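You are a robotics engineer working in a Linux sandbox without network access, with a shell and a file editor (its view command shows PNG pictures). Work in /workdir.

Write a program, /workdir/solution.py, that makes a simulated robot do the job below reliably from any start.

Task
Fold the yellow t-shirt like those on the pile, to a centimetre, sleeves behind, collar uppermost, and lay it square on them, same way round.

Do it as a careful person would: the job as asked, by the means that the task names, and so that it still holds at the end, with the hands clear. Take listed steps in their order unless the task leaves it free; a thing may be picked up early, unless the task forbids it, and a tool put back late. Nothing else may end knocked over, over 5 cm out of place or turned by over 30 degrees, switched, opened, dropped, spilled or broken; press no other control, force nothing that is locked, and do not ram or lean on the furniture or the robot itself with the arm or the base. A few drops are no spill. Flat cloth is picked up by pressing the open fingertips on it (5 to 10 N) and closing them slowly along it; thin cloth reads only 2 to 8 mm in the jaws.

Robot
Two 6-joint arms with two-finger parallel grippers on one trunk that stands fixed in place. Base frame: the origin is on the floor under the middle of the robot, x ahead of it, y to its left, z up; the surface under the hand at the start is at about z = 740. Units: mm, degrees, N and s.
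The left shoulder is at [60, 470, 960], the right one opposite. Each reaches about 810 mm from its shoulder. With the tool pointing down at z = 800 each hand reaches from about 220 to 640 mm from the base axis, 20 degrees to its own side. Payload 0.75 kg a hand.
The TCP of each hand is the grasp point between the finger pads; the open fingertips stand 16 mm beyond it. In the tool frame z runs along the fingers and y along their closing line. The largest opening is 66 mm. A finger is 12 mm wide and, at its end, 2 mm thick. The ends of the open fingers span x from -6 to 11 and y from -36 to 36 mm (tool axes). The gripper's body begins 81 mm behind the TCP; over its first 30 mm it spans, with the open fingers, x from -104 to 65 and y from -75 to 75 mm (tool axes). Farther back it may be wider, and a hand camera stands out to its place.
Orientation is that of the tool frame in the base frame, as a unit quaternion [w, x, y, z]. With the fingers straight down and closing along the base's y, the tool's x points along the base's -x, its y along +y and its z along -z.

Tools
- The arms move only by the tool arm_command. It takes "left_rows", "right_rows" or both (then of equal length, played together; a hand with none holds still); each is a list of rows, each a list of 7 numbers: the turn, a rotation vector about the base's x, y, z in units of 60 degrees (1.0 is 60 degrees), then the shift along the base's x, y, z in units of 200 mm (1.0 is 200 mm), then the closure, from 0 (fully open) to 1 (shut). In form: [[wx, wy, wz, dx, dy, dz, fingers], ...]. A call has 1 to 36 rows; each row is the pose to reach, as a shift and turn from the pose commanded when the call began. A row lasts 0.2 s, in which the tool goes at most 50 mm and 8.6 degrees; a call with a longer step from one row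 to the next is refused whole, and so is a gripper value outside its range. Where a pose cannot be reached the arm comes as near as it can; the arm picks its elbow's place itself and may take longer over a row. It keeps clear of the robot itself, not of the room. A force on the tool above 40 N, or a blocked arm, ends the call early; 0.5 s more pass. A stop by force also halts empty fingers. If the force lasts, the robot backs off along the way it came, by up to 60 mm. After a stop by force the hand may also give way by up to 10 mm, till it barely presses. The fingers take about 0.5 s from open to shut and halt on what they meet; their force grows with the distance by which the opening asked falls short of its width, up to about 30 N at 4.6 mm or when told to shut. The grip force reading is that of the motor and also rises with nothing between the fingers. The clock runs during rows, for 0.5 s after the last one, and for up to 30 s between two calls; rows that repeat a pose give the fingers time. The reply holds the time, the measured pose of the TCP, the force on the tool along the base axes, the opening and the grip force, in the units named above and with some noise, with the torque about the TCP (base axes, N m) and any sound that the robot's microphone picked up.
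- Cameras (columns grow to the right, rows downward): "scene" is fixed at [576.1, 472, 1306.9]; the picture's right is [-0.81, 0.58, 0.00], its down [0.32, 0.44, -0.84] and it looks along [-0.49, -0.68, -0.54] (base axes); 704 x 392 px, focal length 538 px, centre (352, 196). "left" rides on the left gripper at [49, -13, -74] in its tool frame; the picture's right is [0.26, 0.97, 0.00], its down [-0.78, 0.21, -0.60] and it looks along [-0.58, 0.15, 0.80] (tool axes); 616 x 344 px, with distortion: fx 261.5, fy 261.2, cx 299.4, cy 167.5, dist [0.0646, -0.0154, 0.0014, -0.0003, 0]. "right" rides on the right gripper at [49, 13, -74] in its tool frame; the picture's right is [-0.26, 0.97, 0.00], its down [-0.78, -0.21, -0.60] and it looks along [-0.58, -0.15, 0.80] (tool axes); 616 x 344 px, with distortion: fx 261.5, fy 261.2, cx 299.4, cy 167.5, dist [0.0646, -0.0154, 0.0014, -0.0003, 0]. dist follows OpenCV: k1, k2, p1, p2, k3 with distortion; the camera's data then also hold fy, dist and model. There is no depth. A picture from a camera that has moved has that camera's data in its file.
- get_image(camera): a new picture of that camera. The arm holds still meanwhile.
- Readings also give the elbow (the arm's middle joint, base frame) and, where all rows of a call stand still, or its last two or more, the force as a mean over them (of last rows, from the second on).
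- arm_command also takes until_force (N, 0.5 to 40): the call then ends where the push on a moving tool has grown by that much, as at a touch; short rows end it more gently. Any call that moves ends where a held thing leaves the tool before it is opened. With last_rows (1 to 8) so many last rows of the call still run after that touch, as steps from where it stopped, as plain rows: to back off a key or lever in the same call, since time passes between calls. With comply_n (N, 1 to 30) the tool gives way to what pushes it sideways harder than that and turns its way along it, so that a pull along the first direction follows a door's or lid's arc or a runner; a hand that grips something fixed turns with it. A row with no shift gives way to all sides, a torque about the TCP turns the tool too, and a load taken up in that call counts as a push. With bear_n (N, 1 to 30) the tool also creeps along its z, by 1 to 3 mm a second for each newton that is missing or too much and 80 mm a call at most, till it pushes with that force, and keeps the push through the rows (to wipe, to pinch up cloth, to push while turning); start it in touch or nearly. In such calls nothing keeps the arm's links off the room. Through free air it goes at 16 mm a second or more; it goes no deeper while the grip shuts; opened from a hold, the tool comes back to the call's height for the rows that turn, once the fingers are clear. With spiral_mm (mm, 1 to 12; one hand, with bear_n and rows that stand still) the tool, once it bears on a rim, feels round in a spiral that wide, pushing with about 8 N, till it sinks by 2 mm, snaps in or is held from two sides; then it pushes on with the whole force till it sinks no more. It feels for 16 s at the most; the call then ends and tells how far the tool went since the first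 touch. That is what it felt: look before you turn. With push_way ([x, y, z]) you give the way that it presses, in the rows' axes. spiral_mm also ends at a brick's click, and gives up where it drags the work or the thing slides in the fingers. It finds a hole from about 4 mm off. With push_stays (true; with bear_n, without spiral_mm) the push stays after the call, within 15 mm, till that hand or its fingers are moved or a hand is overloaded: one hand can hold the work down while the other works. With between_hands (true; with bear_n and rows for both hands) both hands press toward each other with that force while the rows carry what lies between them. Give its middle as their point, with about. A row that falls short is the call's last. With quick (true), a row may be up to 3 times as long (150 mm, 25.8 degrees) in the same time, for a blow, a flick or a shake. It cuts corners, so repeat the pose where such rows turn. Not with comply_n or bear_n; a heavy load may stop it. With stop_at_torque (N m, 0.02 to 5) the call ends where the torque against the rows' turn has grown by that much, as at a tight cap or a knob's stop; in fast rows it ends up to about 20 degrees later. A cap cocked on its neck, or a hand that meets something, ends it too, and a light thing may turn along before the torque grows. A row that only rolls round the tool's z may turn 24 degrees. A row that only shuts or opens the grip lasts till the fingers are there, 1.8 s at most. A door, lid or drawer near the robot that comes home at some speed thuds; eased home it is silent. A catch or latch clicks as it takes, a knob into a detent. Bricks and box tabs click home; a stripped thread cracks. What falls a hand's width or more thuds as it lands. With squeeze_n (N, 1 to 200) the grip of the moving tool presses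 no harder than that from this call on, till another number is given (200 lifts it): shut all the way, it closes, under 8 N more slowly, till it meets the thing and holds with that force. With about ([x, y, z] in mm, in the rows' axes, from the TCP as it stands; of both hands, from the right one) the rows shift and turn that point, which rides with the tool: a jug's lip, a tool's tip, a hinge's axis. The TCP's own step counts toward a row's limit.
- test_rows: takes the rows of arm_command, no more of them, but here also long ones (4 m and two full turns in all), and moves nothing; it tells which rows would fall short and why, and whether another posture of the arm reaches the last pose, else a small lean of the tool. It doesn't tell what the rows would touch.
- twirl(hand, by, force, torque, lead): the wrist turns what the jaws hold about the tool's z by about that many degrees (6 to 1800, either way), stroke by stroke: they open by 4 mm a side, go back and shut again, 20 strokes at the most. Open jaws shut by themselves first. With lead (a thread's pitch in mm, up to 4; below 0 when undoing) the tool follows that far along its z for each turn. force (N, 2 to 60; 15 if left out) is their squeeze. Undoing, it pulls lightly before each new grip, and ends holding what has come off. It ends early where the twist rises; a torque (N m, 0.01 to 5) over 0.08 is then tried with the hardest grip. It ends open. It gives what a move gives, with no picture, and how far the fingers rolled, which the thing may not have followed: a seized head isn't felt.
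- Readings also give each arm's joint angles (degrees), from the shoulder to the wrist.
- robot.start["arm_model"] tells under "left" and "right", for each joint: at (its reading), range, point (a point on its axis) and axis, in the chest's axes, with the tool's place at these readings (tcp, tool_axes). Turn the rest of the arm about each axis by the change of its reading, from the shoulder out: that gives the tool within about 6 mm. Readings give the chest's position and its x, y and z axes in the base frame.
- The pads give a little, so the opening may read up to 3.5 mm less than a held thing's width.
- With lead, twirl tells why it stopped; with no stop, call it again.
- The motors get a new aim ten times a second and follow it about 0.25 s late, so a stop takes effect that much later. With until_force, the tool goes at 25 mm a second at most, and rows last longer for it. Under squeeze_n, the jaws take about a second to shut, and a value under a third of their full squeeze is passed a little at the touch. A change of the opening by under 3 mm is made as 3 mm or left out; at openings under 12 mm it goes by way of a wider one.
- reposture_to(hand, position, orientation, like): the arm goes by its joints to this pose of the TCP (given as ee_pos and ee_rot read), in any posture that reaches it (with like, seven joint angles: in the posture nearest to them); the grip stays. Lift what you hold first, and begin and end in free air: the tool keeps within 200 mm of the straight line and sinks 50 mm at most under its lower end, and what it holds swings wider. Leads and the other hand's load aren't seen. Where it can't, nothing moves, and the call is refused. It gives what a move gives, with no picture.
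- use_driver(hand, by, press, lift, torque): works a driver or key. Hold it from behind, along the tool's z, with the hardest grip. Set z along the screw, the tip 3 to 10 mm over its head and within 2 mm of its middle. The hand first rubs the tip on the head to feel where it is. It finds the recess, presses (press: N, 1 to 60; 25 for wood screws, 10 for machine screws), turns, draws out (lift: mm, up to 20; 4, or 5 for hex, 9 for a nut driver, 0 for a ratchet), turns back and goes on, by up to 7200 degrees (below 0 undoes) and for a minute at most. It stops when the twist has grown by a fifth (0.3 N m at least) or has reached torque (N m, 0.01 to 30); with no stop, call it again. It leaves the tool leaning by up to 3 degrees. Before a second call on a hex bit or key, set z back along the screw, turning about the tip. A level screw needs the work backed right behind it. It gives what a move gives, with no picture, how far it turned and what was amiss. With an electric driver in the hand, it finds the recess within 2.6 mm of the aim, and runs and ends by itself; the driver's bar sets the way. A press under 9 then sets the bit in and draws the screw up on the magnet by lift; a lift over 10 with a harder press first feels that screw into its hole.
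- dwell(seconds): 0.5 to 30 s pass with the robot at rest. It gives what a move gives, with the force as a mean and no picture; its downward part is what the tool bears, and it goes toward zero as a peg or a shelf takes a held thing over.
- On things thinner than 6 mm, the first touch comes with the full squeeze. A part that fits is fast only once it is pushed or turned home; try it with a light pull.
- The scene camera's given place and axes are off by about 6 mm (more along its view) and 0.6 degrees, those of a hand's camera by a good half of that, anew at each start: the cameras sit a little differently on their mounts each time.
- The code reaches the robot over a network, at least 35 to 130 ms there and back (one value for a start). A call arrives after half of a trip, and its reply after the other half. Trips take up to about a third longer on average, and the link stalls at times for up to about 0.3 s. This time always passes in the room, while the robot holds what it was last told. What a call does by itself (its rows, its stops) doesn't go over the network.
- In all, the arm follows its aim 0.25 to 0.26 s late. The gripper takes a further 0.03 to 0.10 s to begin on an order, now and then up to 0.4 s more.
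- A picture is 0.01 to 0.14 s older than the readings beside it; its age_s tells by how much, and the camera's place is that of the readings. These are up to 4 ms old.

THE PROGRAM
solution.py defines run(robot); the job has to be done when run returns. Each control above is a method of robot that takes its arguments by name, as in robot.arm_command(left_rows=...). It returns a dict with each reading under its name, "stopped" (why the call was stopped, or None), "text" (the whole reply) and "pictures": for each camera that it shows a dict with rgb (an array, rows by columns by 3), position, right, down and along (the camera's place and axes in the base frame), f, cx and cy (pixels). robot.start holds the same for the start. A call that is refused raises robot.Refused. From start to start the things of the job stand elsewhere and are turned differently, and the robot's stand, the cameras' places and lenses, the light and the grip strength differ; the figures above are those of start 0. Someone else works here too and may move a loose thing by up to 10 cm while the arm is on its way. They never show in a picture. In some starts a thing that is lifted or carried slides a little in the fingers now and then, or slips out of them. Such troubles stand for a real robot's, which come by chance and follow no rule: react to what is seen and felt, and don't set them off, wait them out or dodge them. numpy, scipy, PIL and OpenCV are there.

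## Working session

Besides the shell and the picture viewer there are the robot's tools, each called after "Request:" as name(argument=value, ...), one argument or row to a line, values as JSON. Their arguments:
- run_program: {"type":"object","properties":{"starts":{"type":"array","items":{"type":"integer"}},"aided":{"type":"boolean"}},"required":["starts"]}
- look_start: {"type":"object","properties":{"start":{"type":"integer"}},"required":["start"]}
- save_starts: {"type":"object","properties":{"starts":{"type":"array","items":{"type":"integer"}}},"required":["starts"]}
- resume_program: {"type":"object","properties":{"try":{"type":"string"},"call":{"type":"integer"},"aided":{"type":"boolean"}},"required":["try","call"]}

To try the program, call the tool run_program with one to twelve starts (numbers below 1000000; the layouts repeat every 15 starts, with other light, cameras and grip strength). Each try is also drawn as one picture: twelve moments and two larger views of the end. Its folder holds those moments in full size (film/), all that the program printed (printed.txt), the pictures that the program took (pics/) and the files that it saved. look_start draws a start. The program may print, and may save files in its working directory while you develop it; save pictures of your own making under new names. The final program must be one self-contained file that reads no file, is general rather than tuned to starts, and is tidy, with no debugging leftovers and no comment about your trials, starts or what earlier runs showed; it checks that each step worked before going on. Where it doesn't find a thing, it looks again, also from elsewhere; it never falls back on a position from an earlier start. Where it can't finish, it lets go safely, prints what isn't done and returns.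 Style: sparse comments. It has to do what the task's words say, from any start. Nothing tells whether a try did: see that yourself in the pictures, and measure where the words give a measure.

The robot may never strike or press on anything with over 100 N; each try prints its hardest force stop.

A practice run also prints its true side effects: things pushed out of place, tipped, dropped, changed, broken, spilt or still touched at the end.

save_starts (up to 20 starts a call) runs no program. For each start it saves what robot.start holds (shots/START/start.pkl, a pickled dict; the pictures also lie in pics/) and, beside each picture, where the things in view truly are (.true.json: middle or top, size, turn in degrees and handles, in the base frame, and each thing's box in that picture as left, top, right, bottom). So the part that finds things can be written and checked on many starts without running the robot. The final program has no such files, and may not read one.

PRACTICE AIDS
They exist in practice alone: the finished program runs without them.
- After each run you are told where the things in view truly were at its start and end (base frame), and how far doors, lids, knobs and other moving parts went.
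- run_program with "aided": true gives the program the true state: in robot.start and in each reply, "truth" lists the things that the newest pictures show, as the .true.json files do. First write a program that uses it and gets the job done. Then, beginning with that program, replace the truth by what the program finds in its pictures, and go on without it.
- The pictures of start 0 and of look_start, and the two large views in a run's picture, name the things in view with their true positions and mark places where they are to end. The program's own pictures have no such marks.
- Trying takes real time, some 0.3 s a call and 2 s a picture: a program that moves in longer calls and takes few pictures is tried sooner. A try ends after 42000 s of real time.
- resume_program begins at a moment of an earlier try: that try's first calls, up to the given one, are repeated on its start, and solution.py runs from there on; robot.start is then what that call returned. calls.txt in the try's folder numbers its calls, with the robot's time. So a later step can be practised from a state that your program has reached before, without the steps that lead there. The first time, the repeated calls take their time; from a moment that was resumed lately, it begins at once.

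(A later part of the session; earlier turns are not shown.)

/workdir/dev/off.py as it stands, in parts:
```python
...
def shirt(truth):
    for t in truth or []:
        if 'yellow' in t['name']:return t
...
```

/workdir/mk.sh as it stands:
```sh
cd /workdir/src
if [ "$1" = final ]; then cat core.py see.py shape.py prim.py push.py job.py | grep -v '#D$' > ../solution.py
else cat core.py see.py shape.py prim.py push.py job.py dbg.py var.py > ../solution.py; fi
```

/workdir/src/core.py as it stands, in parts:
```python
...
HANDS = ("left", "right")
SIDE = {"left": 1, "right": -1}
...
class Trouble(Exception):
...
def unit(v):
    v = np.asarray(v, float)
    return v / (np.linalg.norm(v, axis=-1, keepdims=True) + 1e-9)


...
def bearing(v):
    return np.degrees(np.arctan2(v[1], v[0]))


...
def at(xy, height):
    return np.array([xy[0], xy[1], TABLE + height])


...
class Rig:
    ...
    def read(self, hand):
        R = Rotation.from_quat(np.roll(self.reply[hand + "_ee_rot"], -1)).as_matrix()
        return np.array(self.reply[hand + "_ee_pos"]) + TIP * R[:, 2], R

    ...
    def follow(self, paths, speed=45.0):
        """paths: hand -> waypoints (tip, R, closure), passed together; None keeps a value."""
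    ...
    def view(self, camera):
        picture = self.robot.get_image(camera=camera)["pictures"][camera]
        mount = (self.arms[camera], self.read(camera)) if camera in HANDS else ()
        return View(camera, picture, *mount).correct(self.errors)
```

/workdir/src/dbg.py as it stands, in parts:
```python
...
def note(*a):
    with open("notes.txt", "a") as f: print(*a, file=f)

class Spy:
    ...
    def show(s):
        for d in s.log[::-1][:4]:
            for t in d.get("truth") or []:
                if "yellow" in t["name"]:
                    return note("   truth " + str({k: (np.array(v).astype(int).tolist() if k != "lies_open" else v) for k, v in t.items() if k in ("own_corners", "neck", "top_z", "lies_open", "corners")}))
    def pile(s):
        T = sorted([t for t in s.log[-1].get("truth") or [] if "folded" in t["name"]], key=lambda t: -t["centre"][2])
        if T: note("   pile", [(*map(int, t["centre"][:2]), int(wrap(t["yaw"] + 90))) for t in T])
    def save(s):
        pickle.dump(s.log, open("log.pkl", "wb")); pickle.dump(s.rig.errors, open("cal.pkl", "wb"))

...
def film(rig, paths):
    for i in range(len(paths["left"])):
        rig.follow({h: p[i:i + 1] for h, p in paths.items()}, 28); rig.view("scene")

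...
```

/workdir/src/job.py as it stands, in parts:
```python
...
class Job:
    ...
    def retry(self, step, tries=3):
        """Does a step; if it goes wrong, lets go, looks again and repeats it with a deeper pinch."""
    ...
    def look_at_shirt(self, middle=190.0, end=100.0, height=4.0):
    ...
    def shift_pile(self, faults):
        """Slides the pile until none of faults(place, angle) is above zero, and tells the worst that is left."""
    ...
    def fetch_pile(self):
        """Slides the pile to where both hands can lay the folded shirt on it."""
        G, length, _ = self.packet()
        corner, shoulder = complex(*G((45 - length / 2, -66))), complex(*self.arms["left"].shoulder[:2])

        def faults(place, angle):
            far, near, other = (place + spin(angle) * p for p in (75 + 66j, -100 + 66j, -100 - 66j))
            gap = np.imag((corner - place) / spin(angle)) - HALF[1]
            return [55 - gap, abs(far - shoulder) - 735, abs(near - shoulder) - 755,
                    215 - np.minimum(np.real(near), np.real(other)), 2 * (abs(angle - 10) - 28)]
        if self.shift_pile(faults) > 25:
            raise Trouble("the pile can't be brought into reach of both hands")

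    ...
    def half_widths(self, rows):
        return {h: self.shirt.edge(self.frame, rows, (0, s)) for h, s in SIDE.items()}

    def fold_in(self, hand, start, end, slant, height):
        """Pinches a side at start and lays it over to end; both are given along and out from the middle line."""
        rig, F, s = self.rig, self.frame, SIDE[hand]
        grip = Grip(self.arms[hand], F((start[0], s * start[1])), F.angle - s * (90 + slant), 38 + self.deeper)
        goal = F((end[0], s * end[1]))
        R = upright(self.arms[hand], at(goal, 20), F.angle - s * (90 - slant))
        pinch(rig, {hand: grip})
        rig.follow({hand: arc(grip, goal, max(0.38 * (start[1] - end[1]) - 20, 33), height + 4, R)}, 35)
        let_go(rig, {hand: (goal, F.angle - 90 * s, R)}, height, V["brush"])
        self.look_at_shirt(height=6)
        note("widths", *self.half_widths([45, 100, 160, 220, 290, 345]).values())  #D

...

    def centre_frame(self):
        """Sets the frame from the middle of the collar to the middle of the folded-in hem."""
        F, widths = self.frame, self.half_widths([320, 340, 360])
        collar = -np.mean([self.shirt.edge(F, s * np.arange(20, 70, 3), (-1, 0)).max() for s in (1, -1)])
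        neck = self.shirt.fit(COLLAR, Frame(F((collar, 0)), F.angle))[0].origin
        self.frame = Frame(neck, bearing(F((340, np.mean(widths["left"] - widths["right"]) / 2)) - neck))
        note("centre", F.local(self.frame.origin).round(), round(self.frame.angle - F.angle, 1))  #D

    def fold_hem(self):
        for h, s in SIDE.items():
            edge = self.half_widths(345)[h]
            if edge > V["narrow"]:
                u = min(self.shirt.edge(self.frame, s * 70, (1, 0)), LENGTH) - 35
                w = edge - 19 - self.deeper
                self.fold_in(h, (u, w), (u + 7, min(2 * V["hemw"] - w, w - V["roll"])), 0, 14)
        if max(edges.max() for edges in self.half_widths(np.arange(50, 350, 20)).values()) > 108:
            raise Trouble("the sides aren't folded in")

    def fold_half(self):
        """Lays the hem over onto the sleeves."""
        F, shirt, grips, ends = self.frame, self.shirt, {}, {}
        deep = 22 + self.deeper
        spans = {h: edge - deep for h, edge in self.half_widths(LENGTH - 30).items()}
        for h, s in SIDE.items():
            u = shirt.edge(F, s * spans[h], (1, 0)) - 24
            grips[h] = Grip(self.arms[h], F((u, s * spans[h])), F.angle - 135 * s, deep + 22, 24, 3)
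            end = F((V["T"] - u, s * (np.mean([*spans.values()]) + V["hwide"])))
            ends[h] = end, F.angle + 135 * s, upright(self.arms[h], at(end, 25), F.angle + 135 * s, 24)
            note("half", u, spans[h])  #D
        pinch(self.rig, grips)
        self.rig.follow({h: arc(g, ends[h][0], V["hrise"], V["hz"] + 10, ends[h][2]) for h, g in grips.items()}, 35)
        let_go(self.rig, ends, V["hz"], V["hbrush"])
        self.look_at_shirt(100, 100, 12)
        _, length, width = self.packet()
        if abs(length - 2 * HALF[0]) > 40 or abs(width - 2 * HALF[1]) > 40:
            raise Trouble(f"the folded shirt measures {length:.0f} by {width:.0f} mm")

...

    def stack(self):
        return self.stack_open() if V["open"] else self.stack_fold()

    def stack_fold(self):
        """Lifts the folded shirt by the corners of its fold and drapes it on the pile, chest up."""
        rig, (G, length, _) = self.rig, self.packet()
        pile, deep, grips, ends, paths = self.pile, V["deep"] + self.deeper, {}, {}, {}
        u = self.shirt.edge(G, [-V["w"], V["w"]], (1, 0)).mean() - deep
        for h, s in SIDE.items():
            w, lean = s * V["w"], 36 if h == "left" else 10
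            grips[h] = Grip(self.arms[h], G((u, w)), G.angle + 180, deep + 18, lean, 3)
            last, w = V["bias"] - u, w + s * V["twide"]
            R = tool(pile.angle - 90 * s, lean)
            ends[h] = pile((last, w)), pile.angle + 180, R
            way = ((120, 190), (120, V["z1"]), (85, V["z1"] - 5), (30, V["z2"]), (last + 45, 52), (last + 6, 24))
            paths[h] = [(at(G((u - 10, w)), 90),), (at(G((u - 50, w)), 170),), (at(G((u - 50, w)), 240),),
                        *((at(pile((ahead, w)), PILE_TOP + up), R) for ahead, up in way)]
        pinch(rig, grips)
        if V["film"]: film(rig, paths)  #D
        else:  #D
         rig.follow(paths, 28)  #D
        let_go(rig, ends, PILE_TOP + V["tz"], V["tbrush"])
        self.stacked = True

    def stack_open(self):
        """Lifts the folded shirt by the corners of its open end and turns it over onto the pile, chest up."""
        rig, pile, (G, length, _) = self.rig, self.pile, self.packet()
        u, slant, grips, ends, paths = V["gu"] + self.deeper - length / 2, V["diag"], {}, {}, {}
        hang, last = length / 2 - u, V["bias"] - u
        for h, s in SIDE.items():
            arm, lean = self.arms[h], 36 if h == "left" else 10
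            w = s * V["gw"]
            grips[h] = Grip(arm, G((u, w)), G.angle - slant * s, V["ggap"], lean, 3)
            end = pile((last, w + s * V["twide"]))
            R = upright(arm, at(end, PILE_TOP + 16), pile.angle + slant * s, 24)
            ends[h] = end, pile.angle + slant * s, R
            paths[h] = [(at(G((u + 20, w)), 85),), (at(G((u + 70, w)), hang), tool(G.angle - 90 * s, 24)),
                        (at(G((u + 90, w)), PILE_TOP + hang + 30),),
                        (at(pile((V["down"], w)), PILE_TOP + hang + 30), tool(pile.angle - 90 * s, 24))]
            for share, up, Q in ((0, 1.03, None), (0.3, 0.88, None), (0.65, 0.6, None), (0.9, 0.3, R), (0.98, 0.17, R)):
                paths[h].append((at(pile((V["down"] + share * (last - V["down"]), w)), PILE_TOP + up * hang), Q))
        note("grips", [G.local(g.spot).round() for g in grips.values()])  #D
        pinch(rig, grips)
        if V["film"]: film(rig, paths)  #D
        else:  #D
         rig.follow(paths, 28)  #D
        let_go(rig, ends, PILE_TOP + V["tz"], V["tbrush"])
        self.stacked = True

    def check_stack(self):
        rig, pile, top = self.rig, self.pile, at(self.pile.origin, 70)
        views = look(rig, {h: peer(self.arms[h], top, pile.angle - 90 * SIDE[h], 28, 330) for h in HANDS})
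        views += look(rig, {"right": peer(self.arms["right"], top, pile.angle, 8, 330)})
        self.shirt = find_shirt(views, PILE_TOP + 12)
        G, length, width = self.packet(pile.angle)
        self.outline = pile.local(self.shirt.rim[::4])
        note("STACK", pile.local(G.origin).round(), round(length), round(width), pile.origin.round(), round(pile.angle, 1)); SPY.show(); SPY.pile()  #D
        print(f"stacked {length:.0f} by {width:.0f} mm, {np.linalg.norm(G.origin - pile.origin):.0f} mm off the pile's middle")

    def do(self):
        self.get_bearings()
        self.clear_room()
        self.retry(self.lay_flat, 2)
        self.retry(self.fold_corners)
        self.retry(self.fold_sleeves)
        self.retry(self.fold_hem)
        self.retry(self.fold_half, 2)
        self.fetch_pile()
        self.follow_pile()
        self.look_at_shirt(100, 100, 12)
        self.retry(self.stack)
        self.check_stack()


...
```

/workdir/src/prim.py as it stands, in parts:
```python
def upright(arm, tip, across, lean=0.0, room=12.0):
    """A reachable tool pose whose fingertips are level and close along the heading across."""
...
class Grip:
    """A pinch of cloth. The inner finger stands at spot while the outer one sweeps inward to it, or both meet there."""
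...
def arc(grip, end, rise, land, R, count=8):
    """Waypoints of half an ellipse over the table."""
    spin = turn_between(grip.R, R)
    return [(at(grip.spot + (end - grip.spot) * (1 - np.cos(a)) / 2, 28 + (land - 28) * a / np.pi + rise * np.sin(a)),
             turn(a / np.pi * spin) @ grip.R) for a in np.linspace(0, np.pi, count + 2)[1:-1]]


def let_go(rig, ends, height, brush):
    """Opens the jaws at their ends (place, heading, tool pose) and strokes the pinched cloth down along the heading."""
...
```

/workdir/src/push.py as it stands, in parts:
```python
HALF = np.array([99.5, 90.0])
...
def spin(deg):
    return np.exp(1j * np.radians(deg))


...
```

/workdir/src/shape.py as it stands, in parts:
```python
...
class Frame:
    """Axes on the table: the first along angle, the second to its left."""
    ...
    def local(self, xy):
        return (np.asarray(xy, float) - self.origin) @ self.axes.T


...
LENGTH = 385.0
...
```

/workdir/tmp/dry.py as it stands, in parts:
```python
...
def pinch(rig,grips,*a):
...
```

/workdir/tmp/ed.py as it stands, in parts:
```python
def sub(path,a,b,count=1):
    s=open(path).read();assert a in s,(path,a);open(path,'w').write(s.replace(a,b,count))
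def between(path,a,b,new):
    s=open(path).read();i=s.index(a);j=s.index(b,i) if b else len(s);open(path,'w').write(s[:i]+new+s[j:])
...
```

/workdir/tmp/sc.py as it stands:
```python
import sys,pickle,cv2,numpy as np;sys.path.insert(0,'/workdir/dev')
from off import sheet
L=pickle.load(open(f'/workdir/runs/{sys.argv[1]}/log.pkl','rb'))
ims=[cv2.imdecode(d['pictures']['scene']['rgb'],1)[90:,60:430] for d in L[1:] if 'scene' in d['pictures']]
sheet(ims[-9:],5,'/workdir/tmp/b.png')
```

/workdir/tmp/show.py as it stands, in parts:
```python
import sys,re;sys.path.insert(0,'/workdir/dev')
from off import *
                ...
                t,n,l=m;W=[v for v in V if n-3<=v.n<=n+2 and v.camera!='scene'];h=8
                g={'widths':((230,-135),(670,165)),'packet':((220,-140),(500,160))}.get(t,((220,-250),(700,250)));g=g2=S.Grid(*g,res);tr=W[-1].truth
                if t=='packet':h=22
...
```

View /workdir/tmp/a.png

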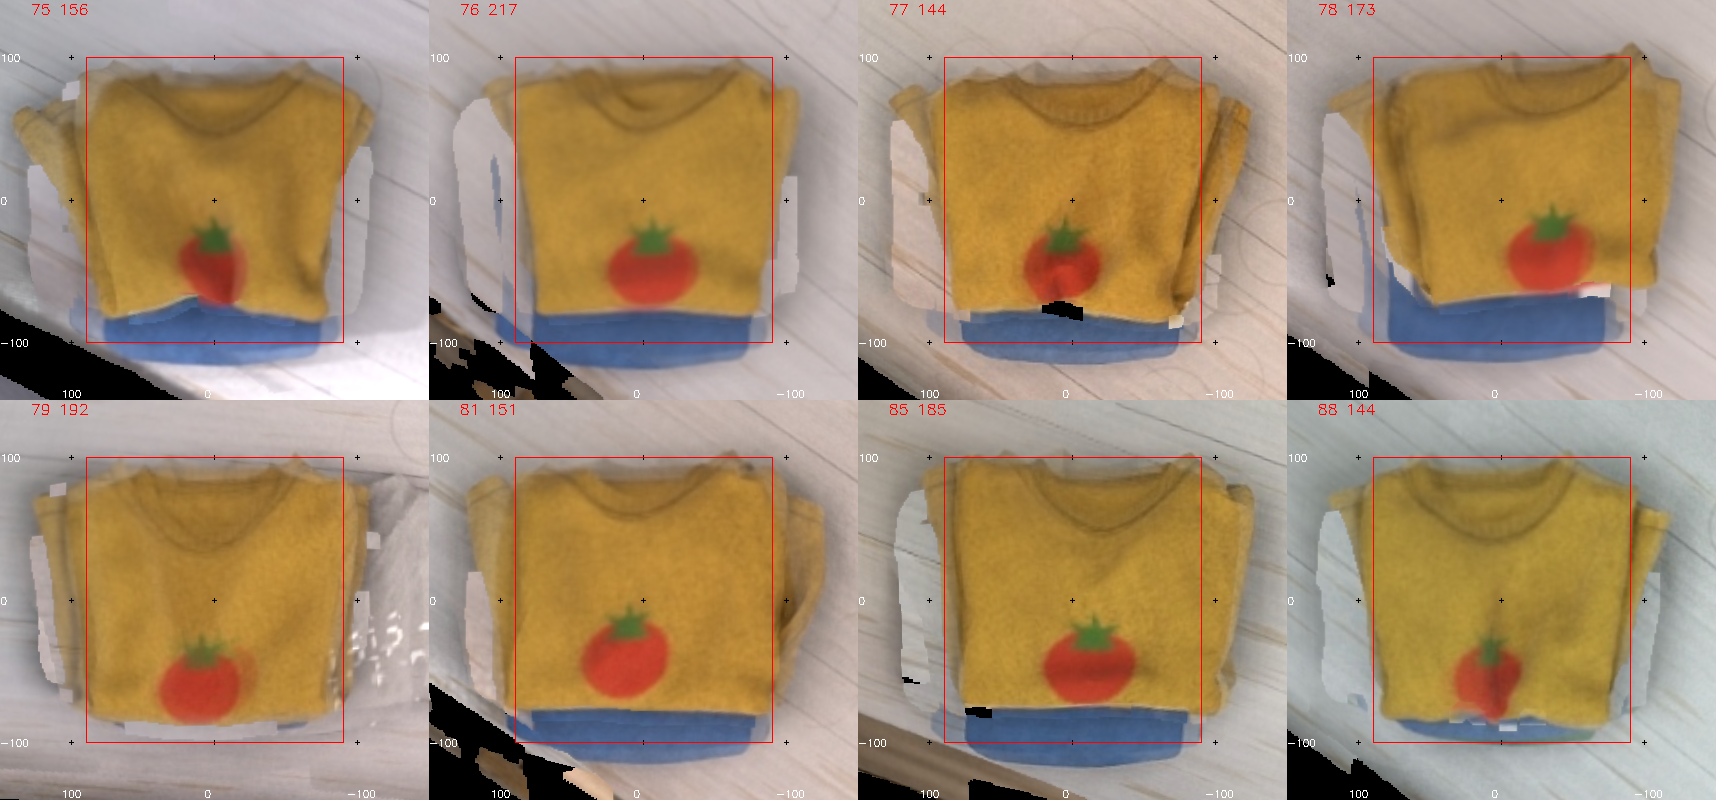

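```bash
cd /workdir && cat tmp/ed.py && cat > tmp/e1.py <<'EOF'
exec(open('/workdir/tmp/ed.py').read())
between(J,'        corner, shoulder = complex','        if self.shift_pile(faults) > 25','''        corner, shoulder = complex(*G((length / 2 - 24, -66))), complex(*self.arms["left"].shoulder[:2])

        def faults(place, angle):
            far, near, other = (place + spin(angle) * p for p in (120 + 66j, -90 + 66j, -90 - 66j))
            gap = np.imag((corner - place) / spin(angle)) - HALF[1]
            return [50 - gap, abs(far - shoulder) - 755, abs(near - shoulder) - 735,
                    220 - np.minimum(np.real(near), np.real(other)), 2 * (abs(angle - 10) - 28)]
''')
sub(J,'F.angle - 135 * s, deep + 22, 24, 3)','F.angle - 135 * s, deep + 22, V["hlean"], 3)')
sub(J,'F.angle + 135 * s, 24)\n            note("half"','F.angle + 135 * s, V["hlean"])\n            note("half"')
sub(J,'deep = 22 + self.deeper\n        spans','deep = V["hdeep"] + self.deeper\n        spans')
EOF
python tmp/e1.py; cat > src/var.py <<'EOF'

V = dict(resume=None, film=0, dwide=4, pull=10, pz=8, brush=0.6, sz=18, su=20, send=112, half=81, fold=83, narrow=98, hemw=90, roll=26,
         cu=32, cdu=-18, cfold=68, chalf=64, cslant=0,
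         T=410, hwide=-2, hrise=90, hz=28, hbrush=0.3, hlean=34, hdeep=20,
         open=0, deep=24, w=66, bias=-6, twide=3, z1=125, z2=95, tz=16, tbrush=0.3,
         gu=56, gw=54, ggap=56, diag=45, down=-97)
VARIANTS = {
    88: dict(resume=("019_start88", "fold_corners fold_sleeves fold_hem fold_half fetch_pile look stack check_stack"), film=1, frame=((257, -28), 2.6), pile=((414, -397), -23)),
}
EOF
sed -n '/def fetch_pile/,/def return_pile/p' src/job.py; sh mk.sh
```

```text
def sub(path,a,b,count=1):
    s=open(path).read();assert a in s,(path,a);open(path,'w').write(s.replace(a,b,count))
def between(path,a,b,new):
    s=open(path).read();i=s.index(a);j=s.index(b,i) if b else len(s);open(path,'w').write(s[:i]+new+s[j:])
J='/workdir/src/job.py'
    def fetch_pile(self):
        """Slides the pile to where both hands can lay the folded shirt on it."""
        G, length, _ = self.packet()
        corner, shoulder = complex(*G((length / 2 - 24, -66))), complex(*self.arms["left"].shoulder[:2])

        def faults(place, angle):
            far, near, other = (place + spin(angle) * p for p in (120 + 66j, -90 + 66j, -90 - 66j))
            gap = np.imag((corner - place) / spin(angle)) - HALF[1]
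            return [50 - gap, abs(far - shoulder) - 755, abs(near - shoulder) - 735,
                    220 - np.minimum(np.real(near), np.real(other)), 2 * (abs(angle - 10) - 28)]
        if self.shift_pile(faults) > 25:
            raise Trouble("the pile can't be brought into reach of both hands")

    def return_pile(self):
```

Request:
resume_program(
  try="019_start88",
  call=70,
  aided=true,
)

```text
start 88: the program ran to its end; ended at 345 s after 130 calls; force stops 0; side effects: tee pile was pushed out of place; picture: runs/024_start88/film.png
truly, at the start (base frame, mm): small yellow t-shirt middle [367.0, -86.0, 763.0], its own corners (two of the hem, then the upper outer ends) [[276.0, -89.0, 742.0], [335.0, -160.0, 755.0], [406.0, -183.0, 751.0], [352.0, 20.0, 741.0]], the middle of its top edge [467.0, -139.0, 754.0], 24% lying open; folded small t-shirt middle [457.0, -324.0, 791.0], turned -121.0 degrees; folded small t-shirt middle [455.0, -320.0, 770.0], turned -120.0 degrees; folded small t-shirt middle [446.0, -320.0, 750.0], turned -123.0 degrees
truly, at the end (base frame, mm): small yellow t-shirt middle [323.0, -219.0, 812.0], its own corners (two of the hem, then the upper outer ends) [[386.0, -141.0, 807.0], [362.0, -294.0, 811.0], [372.0, -236.0, 812.0], [405.0, -181.0, 808.0]], the middle of its top edge [425.0, -239.0, 790.0], 36% lying open; folded small t-shirt middle [324.0, -216.0, 770.0], turned -89.0 degrees; folded small t-shirt middle [325.0, -220.0, 750.0], turned -92.0 degrees
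stacked 189 by 206 mm, 3 mm off the pile's middle
```

```bash
cd /workdir && python tmp/sc.py 024_start88 && python tmp/show.py 4 0.8 widths,packet0,STACK 024_start88; grep -v '^\[' runs/024_start88/notes.txt | grep -v '   pile' | cut -c1-250 | tail -32
```

```text
widths [102.  169.5 189.5 100.5  75.5  65. ] [126.5 210.  138.  131.  132.  138.5]
   truth {'corners': [[635, 80, 742], [377, 205, 742], [266, -69, 747], [422, -202, 747]], 'top_z': 768, 'own_corners': [[611, 22, 760], [617, -2, 768], [411, -200, 749], [371, 196, 751]], 'lies_open': 0.73, 'neck': [279, -20, 744]}
widths [ 90.5 167.5 189.5 103.   85.   81. ] [101.5 165.5 171.5  91.   72.   56.5]
centre [16. -1.] 2.2
sleeve 150.0 164.5 83
   truth {'corners': [[652, -41, 752], [632, 88, 749], [300, 77, 747], [344, -169, 749]], 'top_z': 773, 'own_corners': [[610, 22, 761], [617, -1, 768], [411, -200, 749], [362, -34, 746]], 'lies_open': 0.62, 'neck': [281, -17, 744]}
widths [94.5 86.5 83.5 82.5 74.5 69.5] [131.5 179.5 135.   94.   77.5  64.5]
centre [3. 4.] -0.3
sleeve 142.0 145.0 81.77272727272727
   truth {'corners': [[652, -42, 751], [632, 88, 749], [300, 76, 748], [303, -120, 749]], 'top_z': 773, 'own_corners': [[611, 21, 760], [616, -2, 768], [378, -33, 772], [362, -35, 745]], 'lies_open': 0.55, 'neck': [281, -18, 744]}
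widths [91.  82.  79.5 79.  71.5 65. ] [105.  105.5 104.5  95.   80.5  67. ]
centre [ 1. -2.] -0.0
half 347.5 46.0
half 348.5 44.0
   truth {'corners': [[481, -102, 753], [458, 81, 751], [304, 71, 744], [315, -123, 749]], 'top_z': 794, 'own_corners': [[327, 7, 747], [333, -52, 749], [378, -34, 765], [373, -37, 744]], 'lies_open': 0.3, 'neck': [291, -24, 745]}
packet [388. -28.] L 190 W 188 [97.  90.5 99. ] [91.5 91.5 90. ] [97.  95.  91.  94.5 96.5] [91.  95.  93.5 91.5 93.5]
packet [388. -28.] L 190 W 188 [97.  90.5 99. ] [91.5 91.5 90. ] [97.  95.  91.  94.5 96.5] [91.  95.  93.5 91.5 93.5]
pile seen [ 414. -396.] -23 1.0 1.0
push right (406.1-490.9j) (391.5-366.7j) 65.5 (448.1-294.6j) -25.8
pile seen [ 449. -296.] -25 1.0 1.0
push right (532.2-351.9j) (462.1-280.6j) 155.8 (365.8-252.8j) -22.9
pile seen [ 360. -242.] -24 1.0 1.0
push right (475.7-227j) (425.4-204.7j) 167.4 (325.5-233.9j) -1.4
pile seen [ 317. -242.] -14 1.2 1.0
push right (352.9-343.5j) (363.1-320.7j) 81.3 (318.9-228j) -3.3
pile seen [ 318. -226.] -4 1.3 1.0
SHIFTED -4
   truth {'corners': [[481, -102, 753], [458, 81, 751], [304, 71, 744], [315, -123, 749]], 'top_z': 794, 'own_corners': [[327, 7, 747], [333, -52, 749], [378, -34, 765], [373, -37, 744]], 'lies_open': 0.3, 'neck': [291, -24, 745]}
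packet [388. -26.] L 193 W 184 [ 98.5  91.  102.5] [90.5 91.  89. ] [96.  94.  91.5 93.  93. ] [84.5 86.5 92.  95.  93. ]
packet [ 319. -225.] L 189 W 206 [96.5 92.5 89. ] [93.5 92.  97. ] [106.   98.   98.  108.  108.5] [101. 104. 108. 102.  96.]
STACK [2. 2.] 189 206 [ 318. -226.] -4.0
   truth {'corners': [[404, -338, 793], [395, -99, 795], [249, -112, 810], [219, -305, 814]], 'top_z': 842, 'own_corners': [[386, -141, 807], [362, -294, 811], [372, -236, 812], [405, -181, 808]], 'lies_open': 0.36, 'neck': [425, -239, 790]}
```

View /workdir/tmp/a.png

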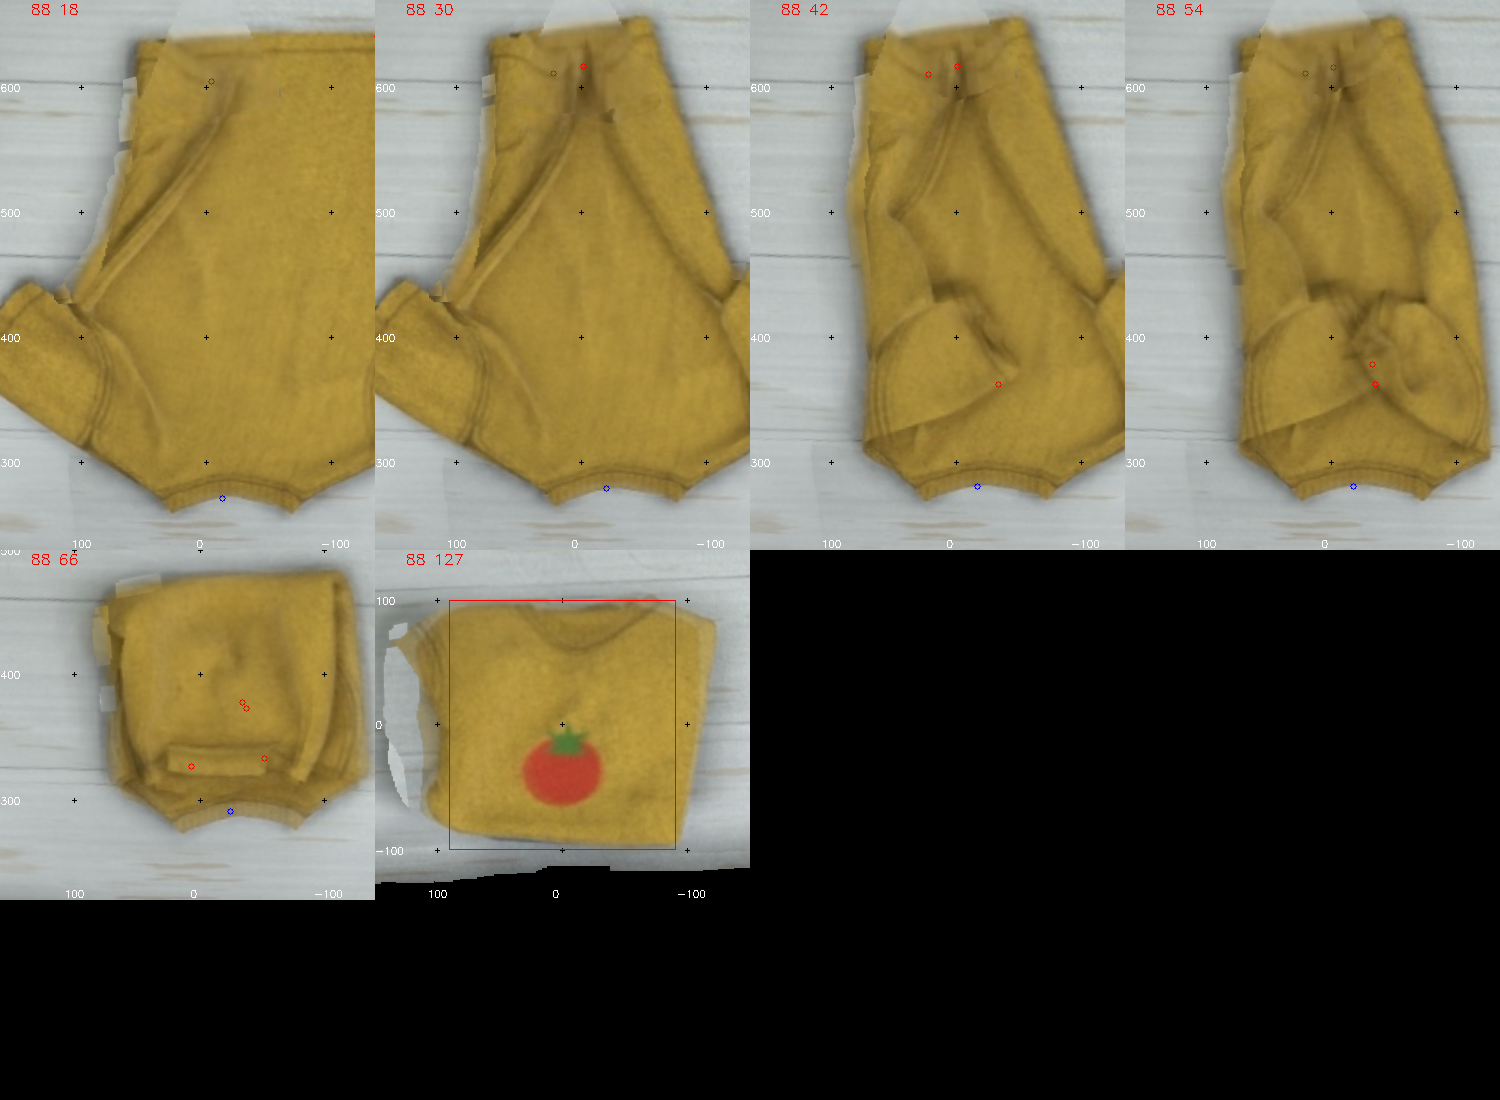

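View /workdir/tmp/b.png

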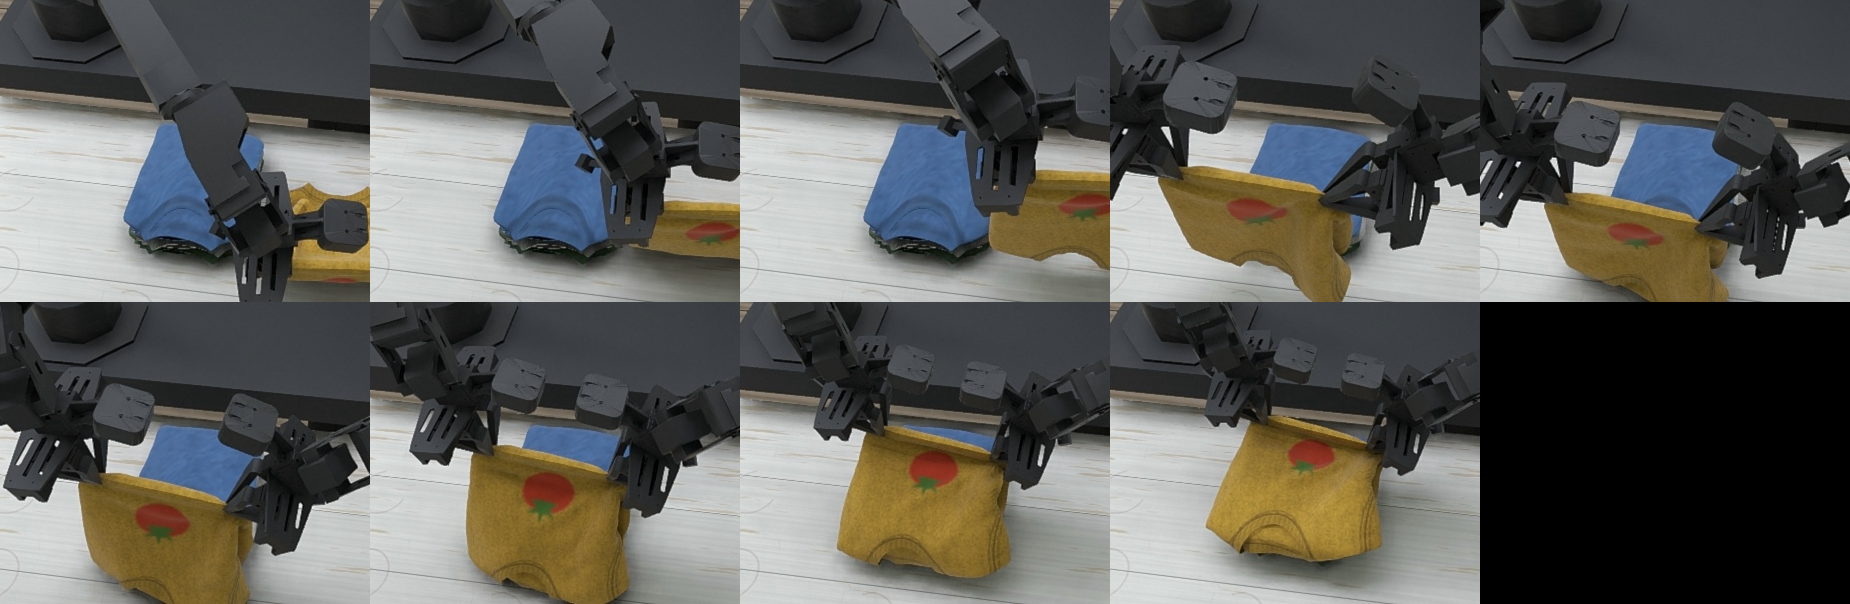

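```bash
cd /workdir && grep -h -E '^(sleeve|widths|centre)' runs/022_start88/notes.txt; sed -i "s/g={'widths':((230,-135),(670,165)),/g={'widths':((230,-235),(670,235)) if os.environ.get('WIDE') else ((230,-135),(670,165)),/; s/^import sys,re;/import sys,re,os;/" tmp/show.py; WIDE=1 python tmp/show.py 3 0.8 widths1,widths2,widths3 022_start88 024_start88
```

```text
widths [111.5 212.  181.  123.  101.5  85.5] [126.5 210.  139.  133.  134.  136.5]
widths [104.  212.  183.5 125.  106.   93. ] [107.5 201.5 181.  127.  102.   78.5]
centre [12. -2.] 1.4
sleeve 122.0 181.0 85
widths [79.5 85.  83.  89.  92.  82. ] [141.  219.  141.  125.5 100.5  82. ]
centre [2. 0.] -0.0
sleeve 118.0 177.5 83.45454545454545
widths [76.5 84.5 84.5 90.5 91.5 83.5] [85.5 85.  83.5 83.5 84.5 74. ]
centre [ 2. -5.] 1.6
```

View /workdir/tmp/a.png

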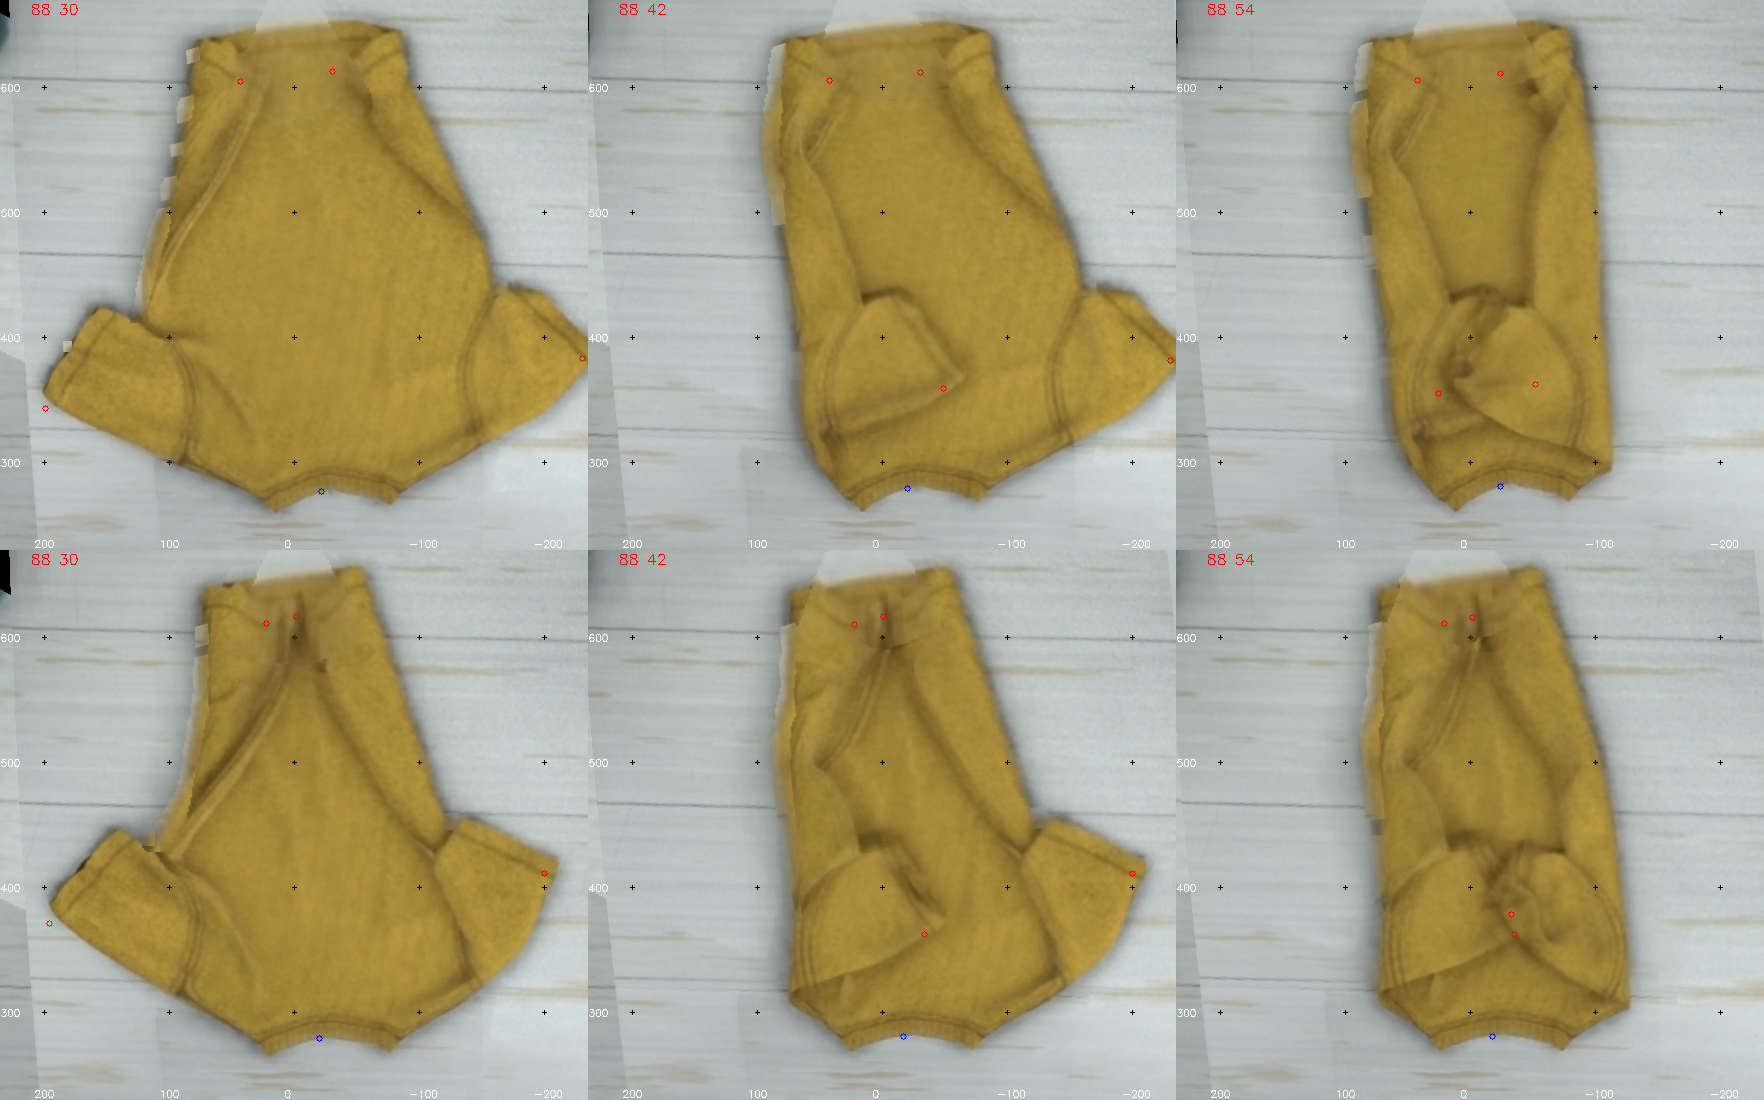

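```bash
cd /workdir && cat > tmp/e2.py <<'EOF'
exec(open('/workdir/tmp/ed.py').read())
between(J,'    def fold_in(self','    def centre_frame','''    def fold_in(self, hand, start, end, height):
        """Pinches a side at start and lays it over to end; both are along and out from the middle line, and a slant."""
        rig, F, s = self.rig, self.frame, SIDE[hand]
        grip = Grip(self.arms[hand], F((start[0], s * start[1])), F.angle - s * (90 + start[2]), 38 + self.deeper)
        goal = F((end[0], s * end[1]))
        R = upright(self.arms[hand], at(goal, 20), F.angle - s * (90 - end[2]))
        pinch(rig, {hand: grip})
        rig.follow({hand: arc(grip, goal, max(0.38 * (start[1] - end[1]) - 20, 33), height + 4, R)}, 35)
        let_go(rig, {hand: (goal, F.angle - 90 * s, R)}, height, V["brush"])
        self.look_at_shirt(height=6)
        note("widths", *self.half_widths([45, 100, 160, 220, 290, 345]).values())  #D

    def fold_corners(self):
        """Folds the corners of the hem in to the middle, so that the lower half will stay hidden."""
        for h, s in SIDE.items():
            edge = self.half_widths(LENGTH - 35)[h]
            if edge > 105:
                w = edge - 20 - self.deeper
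                u = self.shirt.edge(self.frame, s * w, (1, 0)) - V["cu"]
                self.fold_in(h, (u, w, 0), (u + V["cdu"], V["cend"] + self.deeper, 0), 12)
                if self.half_widths(LENGTH - 35)[h] > 105:
                    raise Trouble("a corner of the hem still sticks out")

    def cuff(self, hand):
        """The pinch in the middle of a cuff: along and out from the middle line, and its slant."""
        rim = self.frame.local(self.shirt.rim) * [1, SIDE[hand]]
        rim = rim[(rim[:, 0] > 40) & (rim[:, 0] < 240)]
        corner = rim[rim[:, 1].argmax()]
        ring = rim[abs(np.linalg.norm(rim - corner, axis=1) - 52) < 3] - corner
        along = unit(ring[np.argmax(ring @ [1, 0.3])])
        spot = corner + V["salong"] * along + (V["sdeep"] + self.deeper) * np.array([along[1], -along[0]])
        return *spot, np.clip(-bearing(along) - 15, 5, 50)

    def fold_sleeves(self):
        rows = np.arange(70, 200, 4)
        for h, other in (HANDS, HANDS[::-1]):
            self.centre_frame()
            widths = self.half_widths(rows)
            if widths[h].max() > 125:
                w, height = V["sw"] + self.deeper, V["sz"]
                if widths[other].max() < 125:
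                    w, height = w + 2 * np.clip(V["half"] - widths[other].mean(), -5, 5), height + 4
                note("sleeve", np.round(self.cuff(h)), round(w))  #D
                self.fold_in(h, self.cuff(h), (V["send"], w, 20), height)
                if self.half_widths(rows)[h].max() > 125:
                    raise Trouble("a sleeve still sticks out")
        self.centre_frame()
        if max(edges.max() for edges in self.half_widths(np.arange(50, 350, 20)).values()) > 112:
            raise Trouble("the sides aren't folded in")

''')
between(J,'    def fold_hem(self','    def fold_half','')
sub(J,'        self.retry(self.fold_hem)\n','')
between(J,'    def stack(self)','    def stack_fold','')
between(J,'    def stack_open(self)','    def check_stack','')
sub(J,'def stack_fold','def stack')
sub(J,'''        if V["film"]: film(rig, paths)  #D
        else:  #D
         rig.follow(paths, 28)  #D
''','''        if V["film"]: paths = film(rig, paths)  #D
        rig.follow(paths, V["tspeed"])
''')
sub('/workdir/src/dbg.py','''    for i in range(len(paths["left"])):
        rig.follow({h: p[i:i + 1] for h, p in paths.items()}, 28); rig.view("scene")''','''    for i in range(len(paths["left"]) - 1):
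        rig.follow({h: p[i:i + 1] for h, p in paths.items()}, 28); rig.view("scene")
    return {h: p[-1:] for h, p in paths.items()}''')
# a compact truth line for the stack, in the top slab's axes
sub('/workdir/src/dbg.py','    def save(s):','''    def stack(s):
        T = [t for d in s.log[-4:] for t in d.get("truth") or []]
        P = sorted([t for t in T if "folded" in t["name"]], key=lambda t: -t["centre"][2]); Y = [t for t in T if "yellow" in t["name"]]
        if P and Y:
            F = Frame(P[0]["centre"][:2], P[0]["yaw"] + 90); y = Y[-1]
            f = lambda k: F.local(np.array(y[k])[..., :2]).round().astype(int).tolist()
            note("TRUE slab z", int(P[0]["centre"][2]), "corners", f("corners"), "own", f("own_corners"), "neck", f("neck"), "top", int(y["top_z"]))
    def save(s):''')
sub(J,'SPY.show(); SPY.pile()  #D\n        print(f"stacked','SPY.show(); SPY.pile(); SPY.stack()  #D\n        print(f"stacked')
EOF
python tmp/e2.py; cat > src/var.py <<'EOF'

V = dict(resume=None, film=0, dwide=4, pull=10, pz=8, brush=0.6, sz=18, send=115, half=79, sw=-18, salong=40, sdeep=20,
         cu=32, cdu=-18, cend=16,
         T=414, hwide=-2, hrise=90, hz=28, hbrush=0.3, hlean=34, hdeep=20,
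         deep=24, w=66, bias=-6, twide=3, z1=125, z2=95, tz=16, tbrush=0.3, tspeed=28)
VARIANTS = {}
for i, n in enumerate(range(100, 112)):
    VARIANTS[n] = dict(cend=(14, 28)[i % 2], **[dict(), dict(send=135, sw=-16), dict(sw=-30, half=74)][i // 2 % 3])
EOF
sh mk.sh; timeout 500 python tmp/dry.py 0 3 2>&1 | tail -12
```

```text
== 0 (333, -369, -3)
 fetch:r(333,-249,6)stacked 189 by 168 mm, 1 mm off the pile's middle
 retur:r(335,-372,0) t=237
== 3 (420, -316, -16)
 clear:r(414,-337,-14) fetch:r(407,-262,19) fetch:r(399,-239,18)stacked 190 by 168 mm, 0 mm off the pile's middle
 retur:r(405,-306,-14) t=262
```

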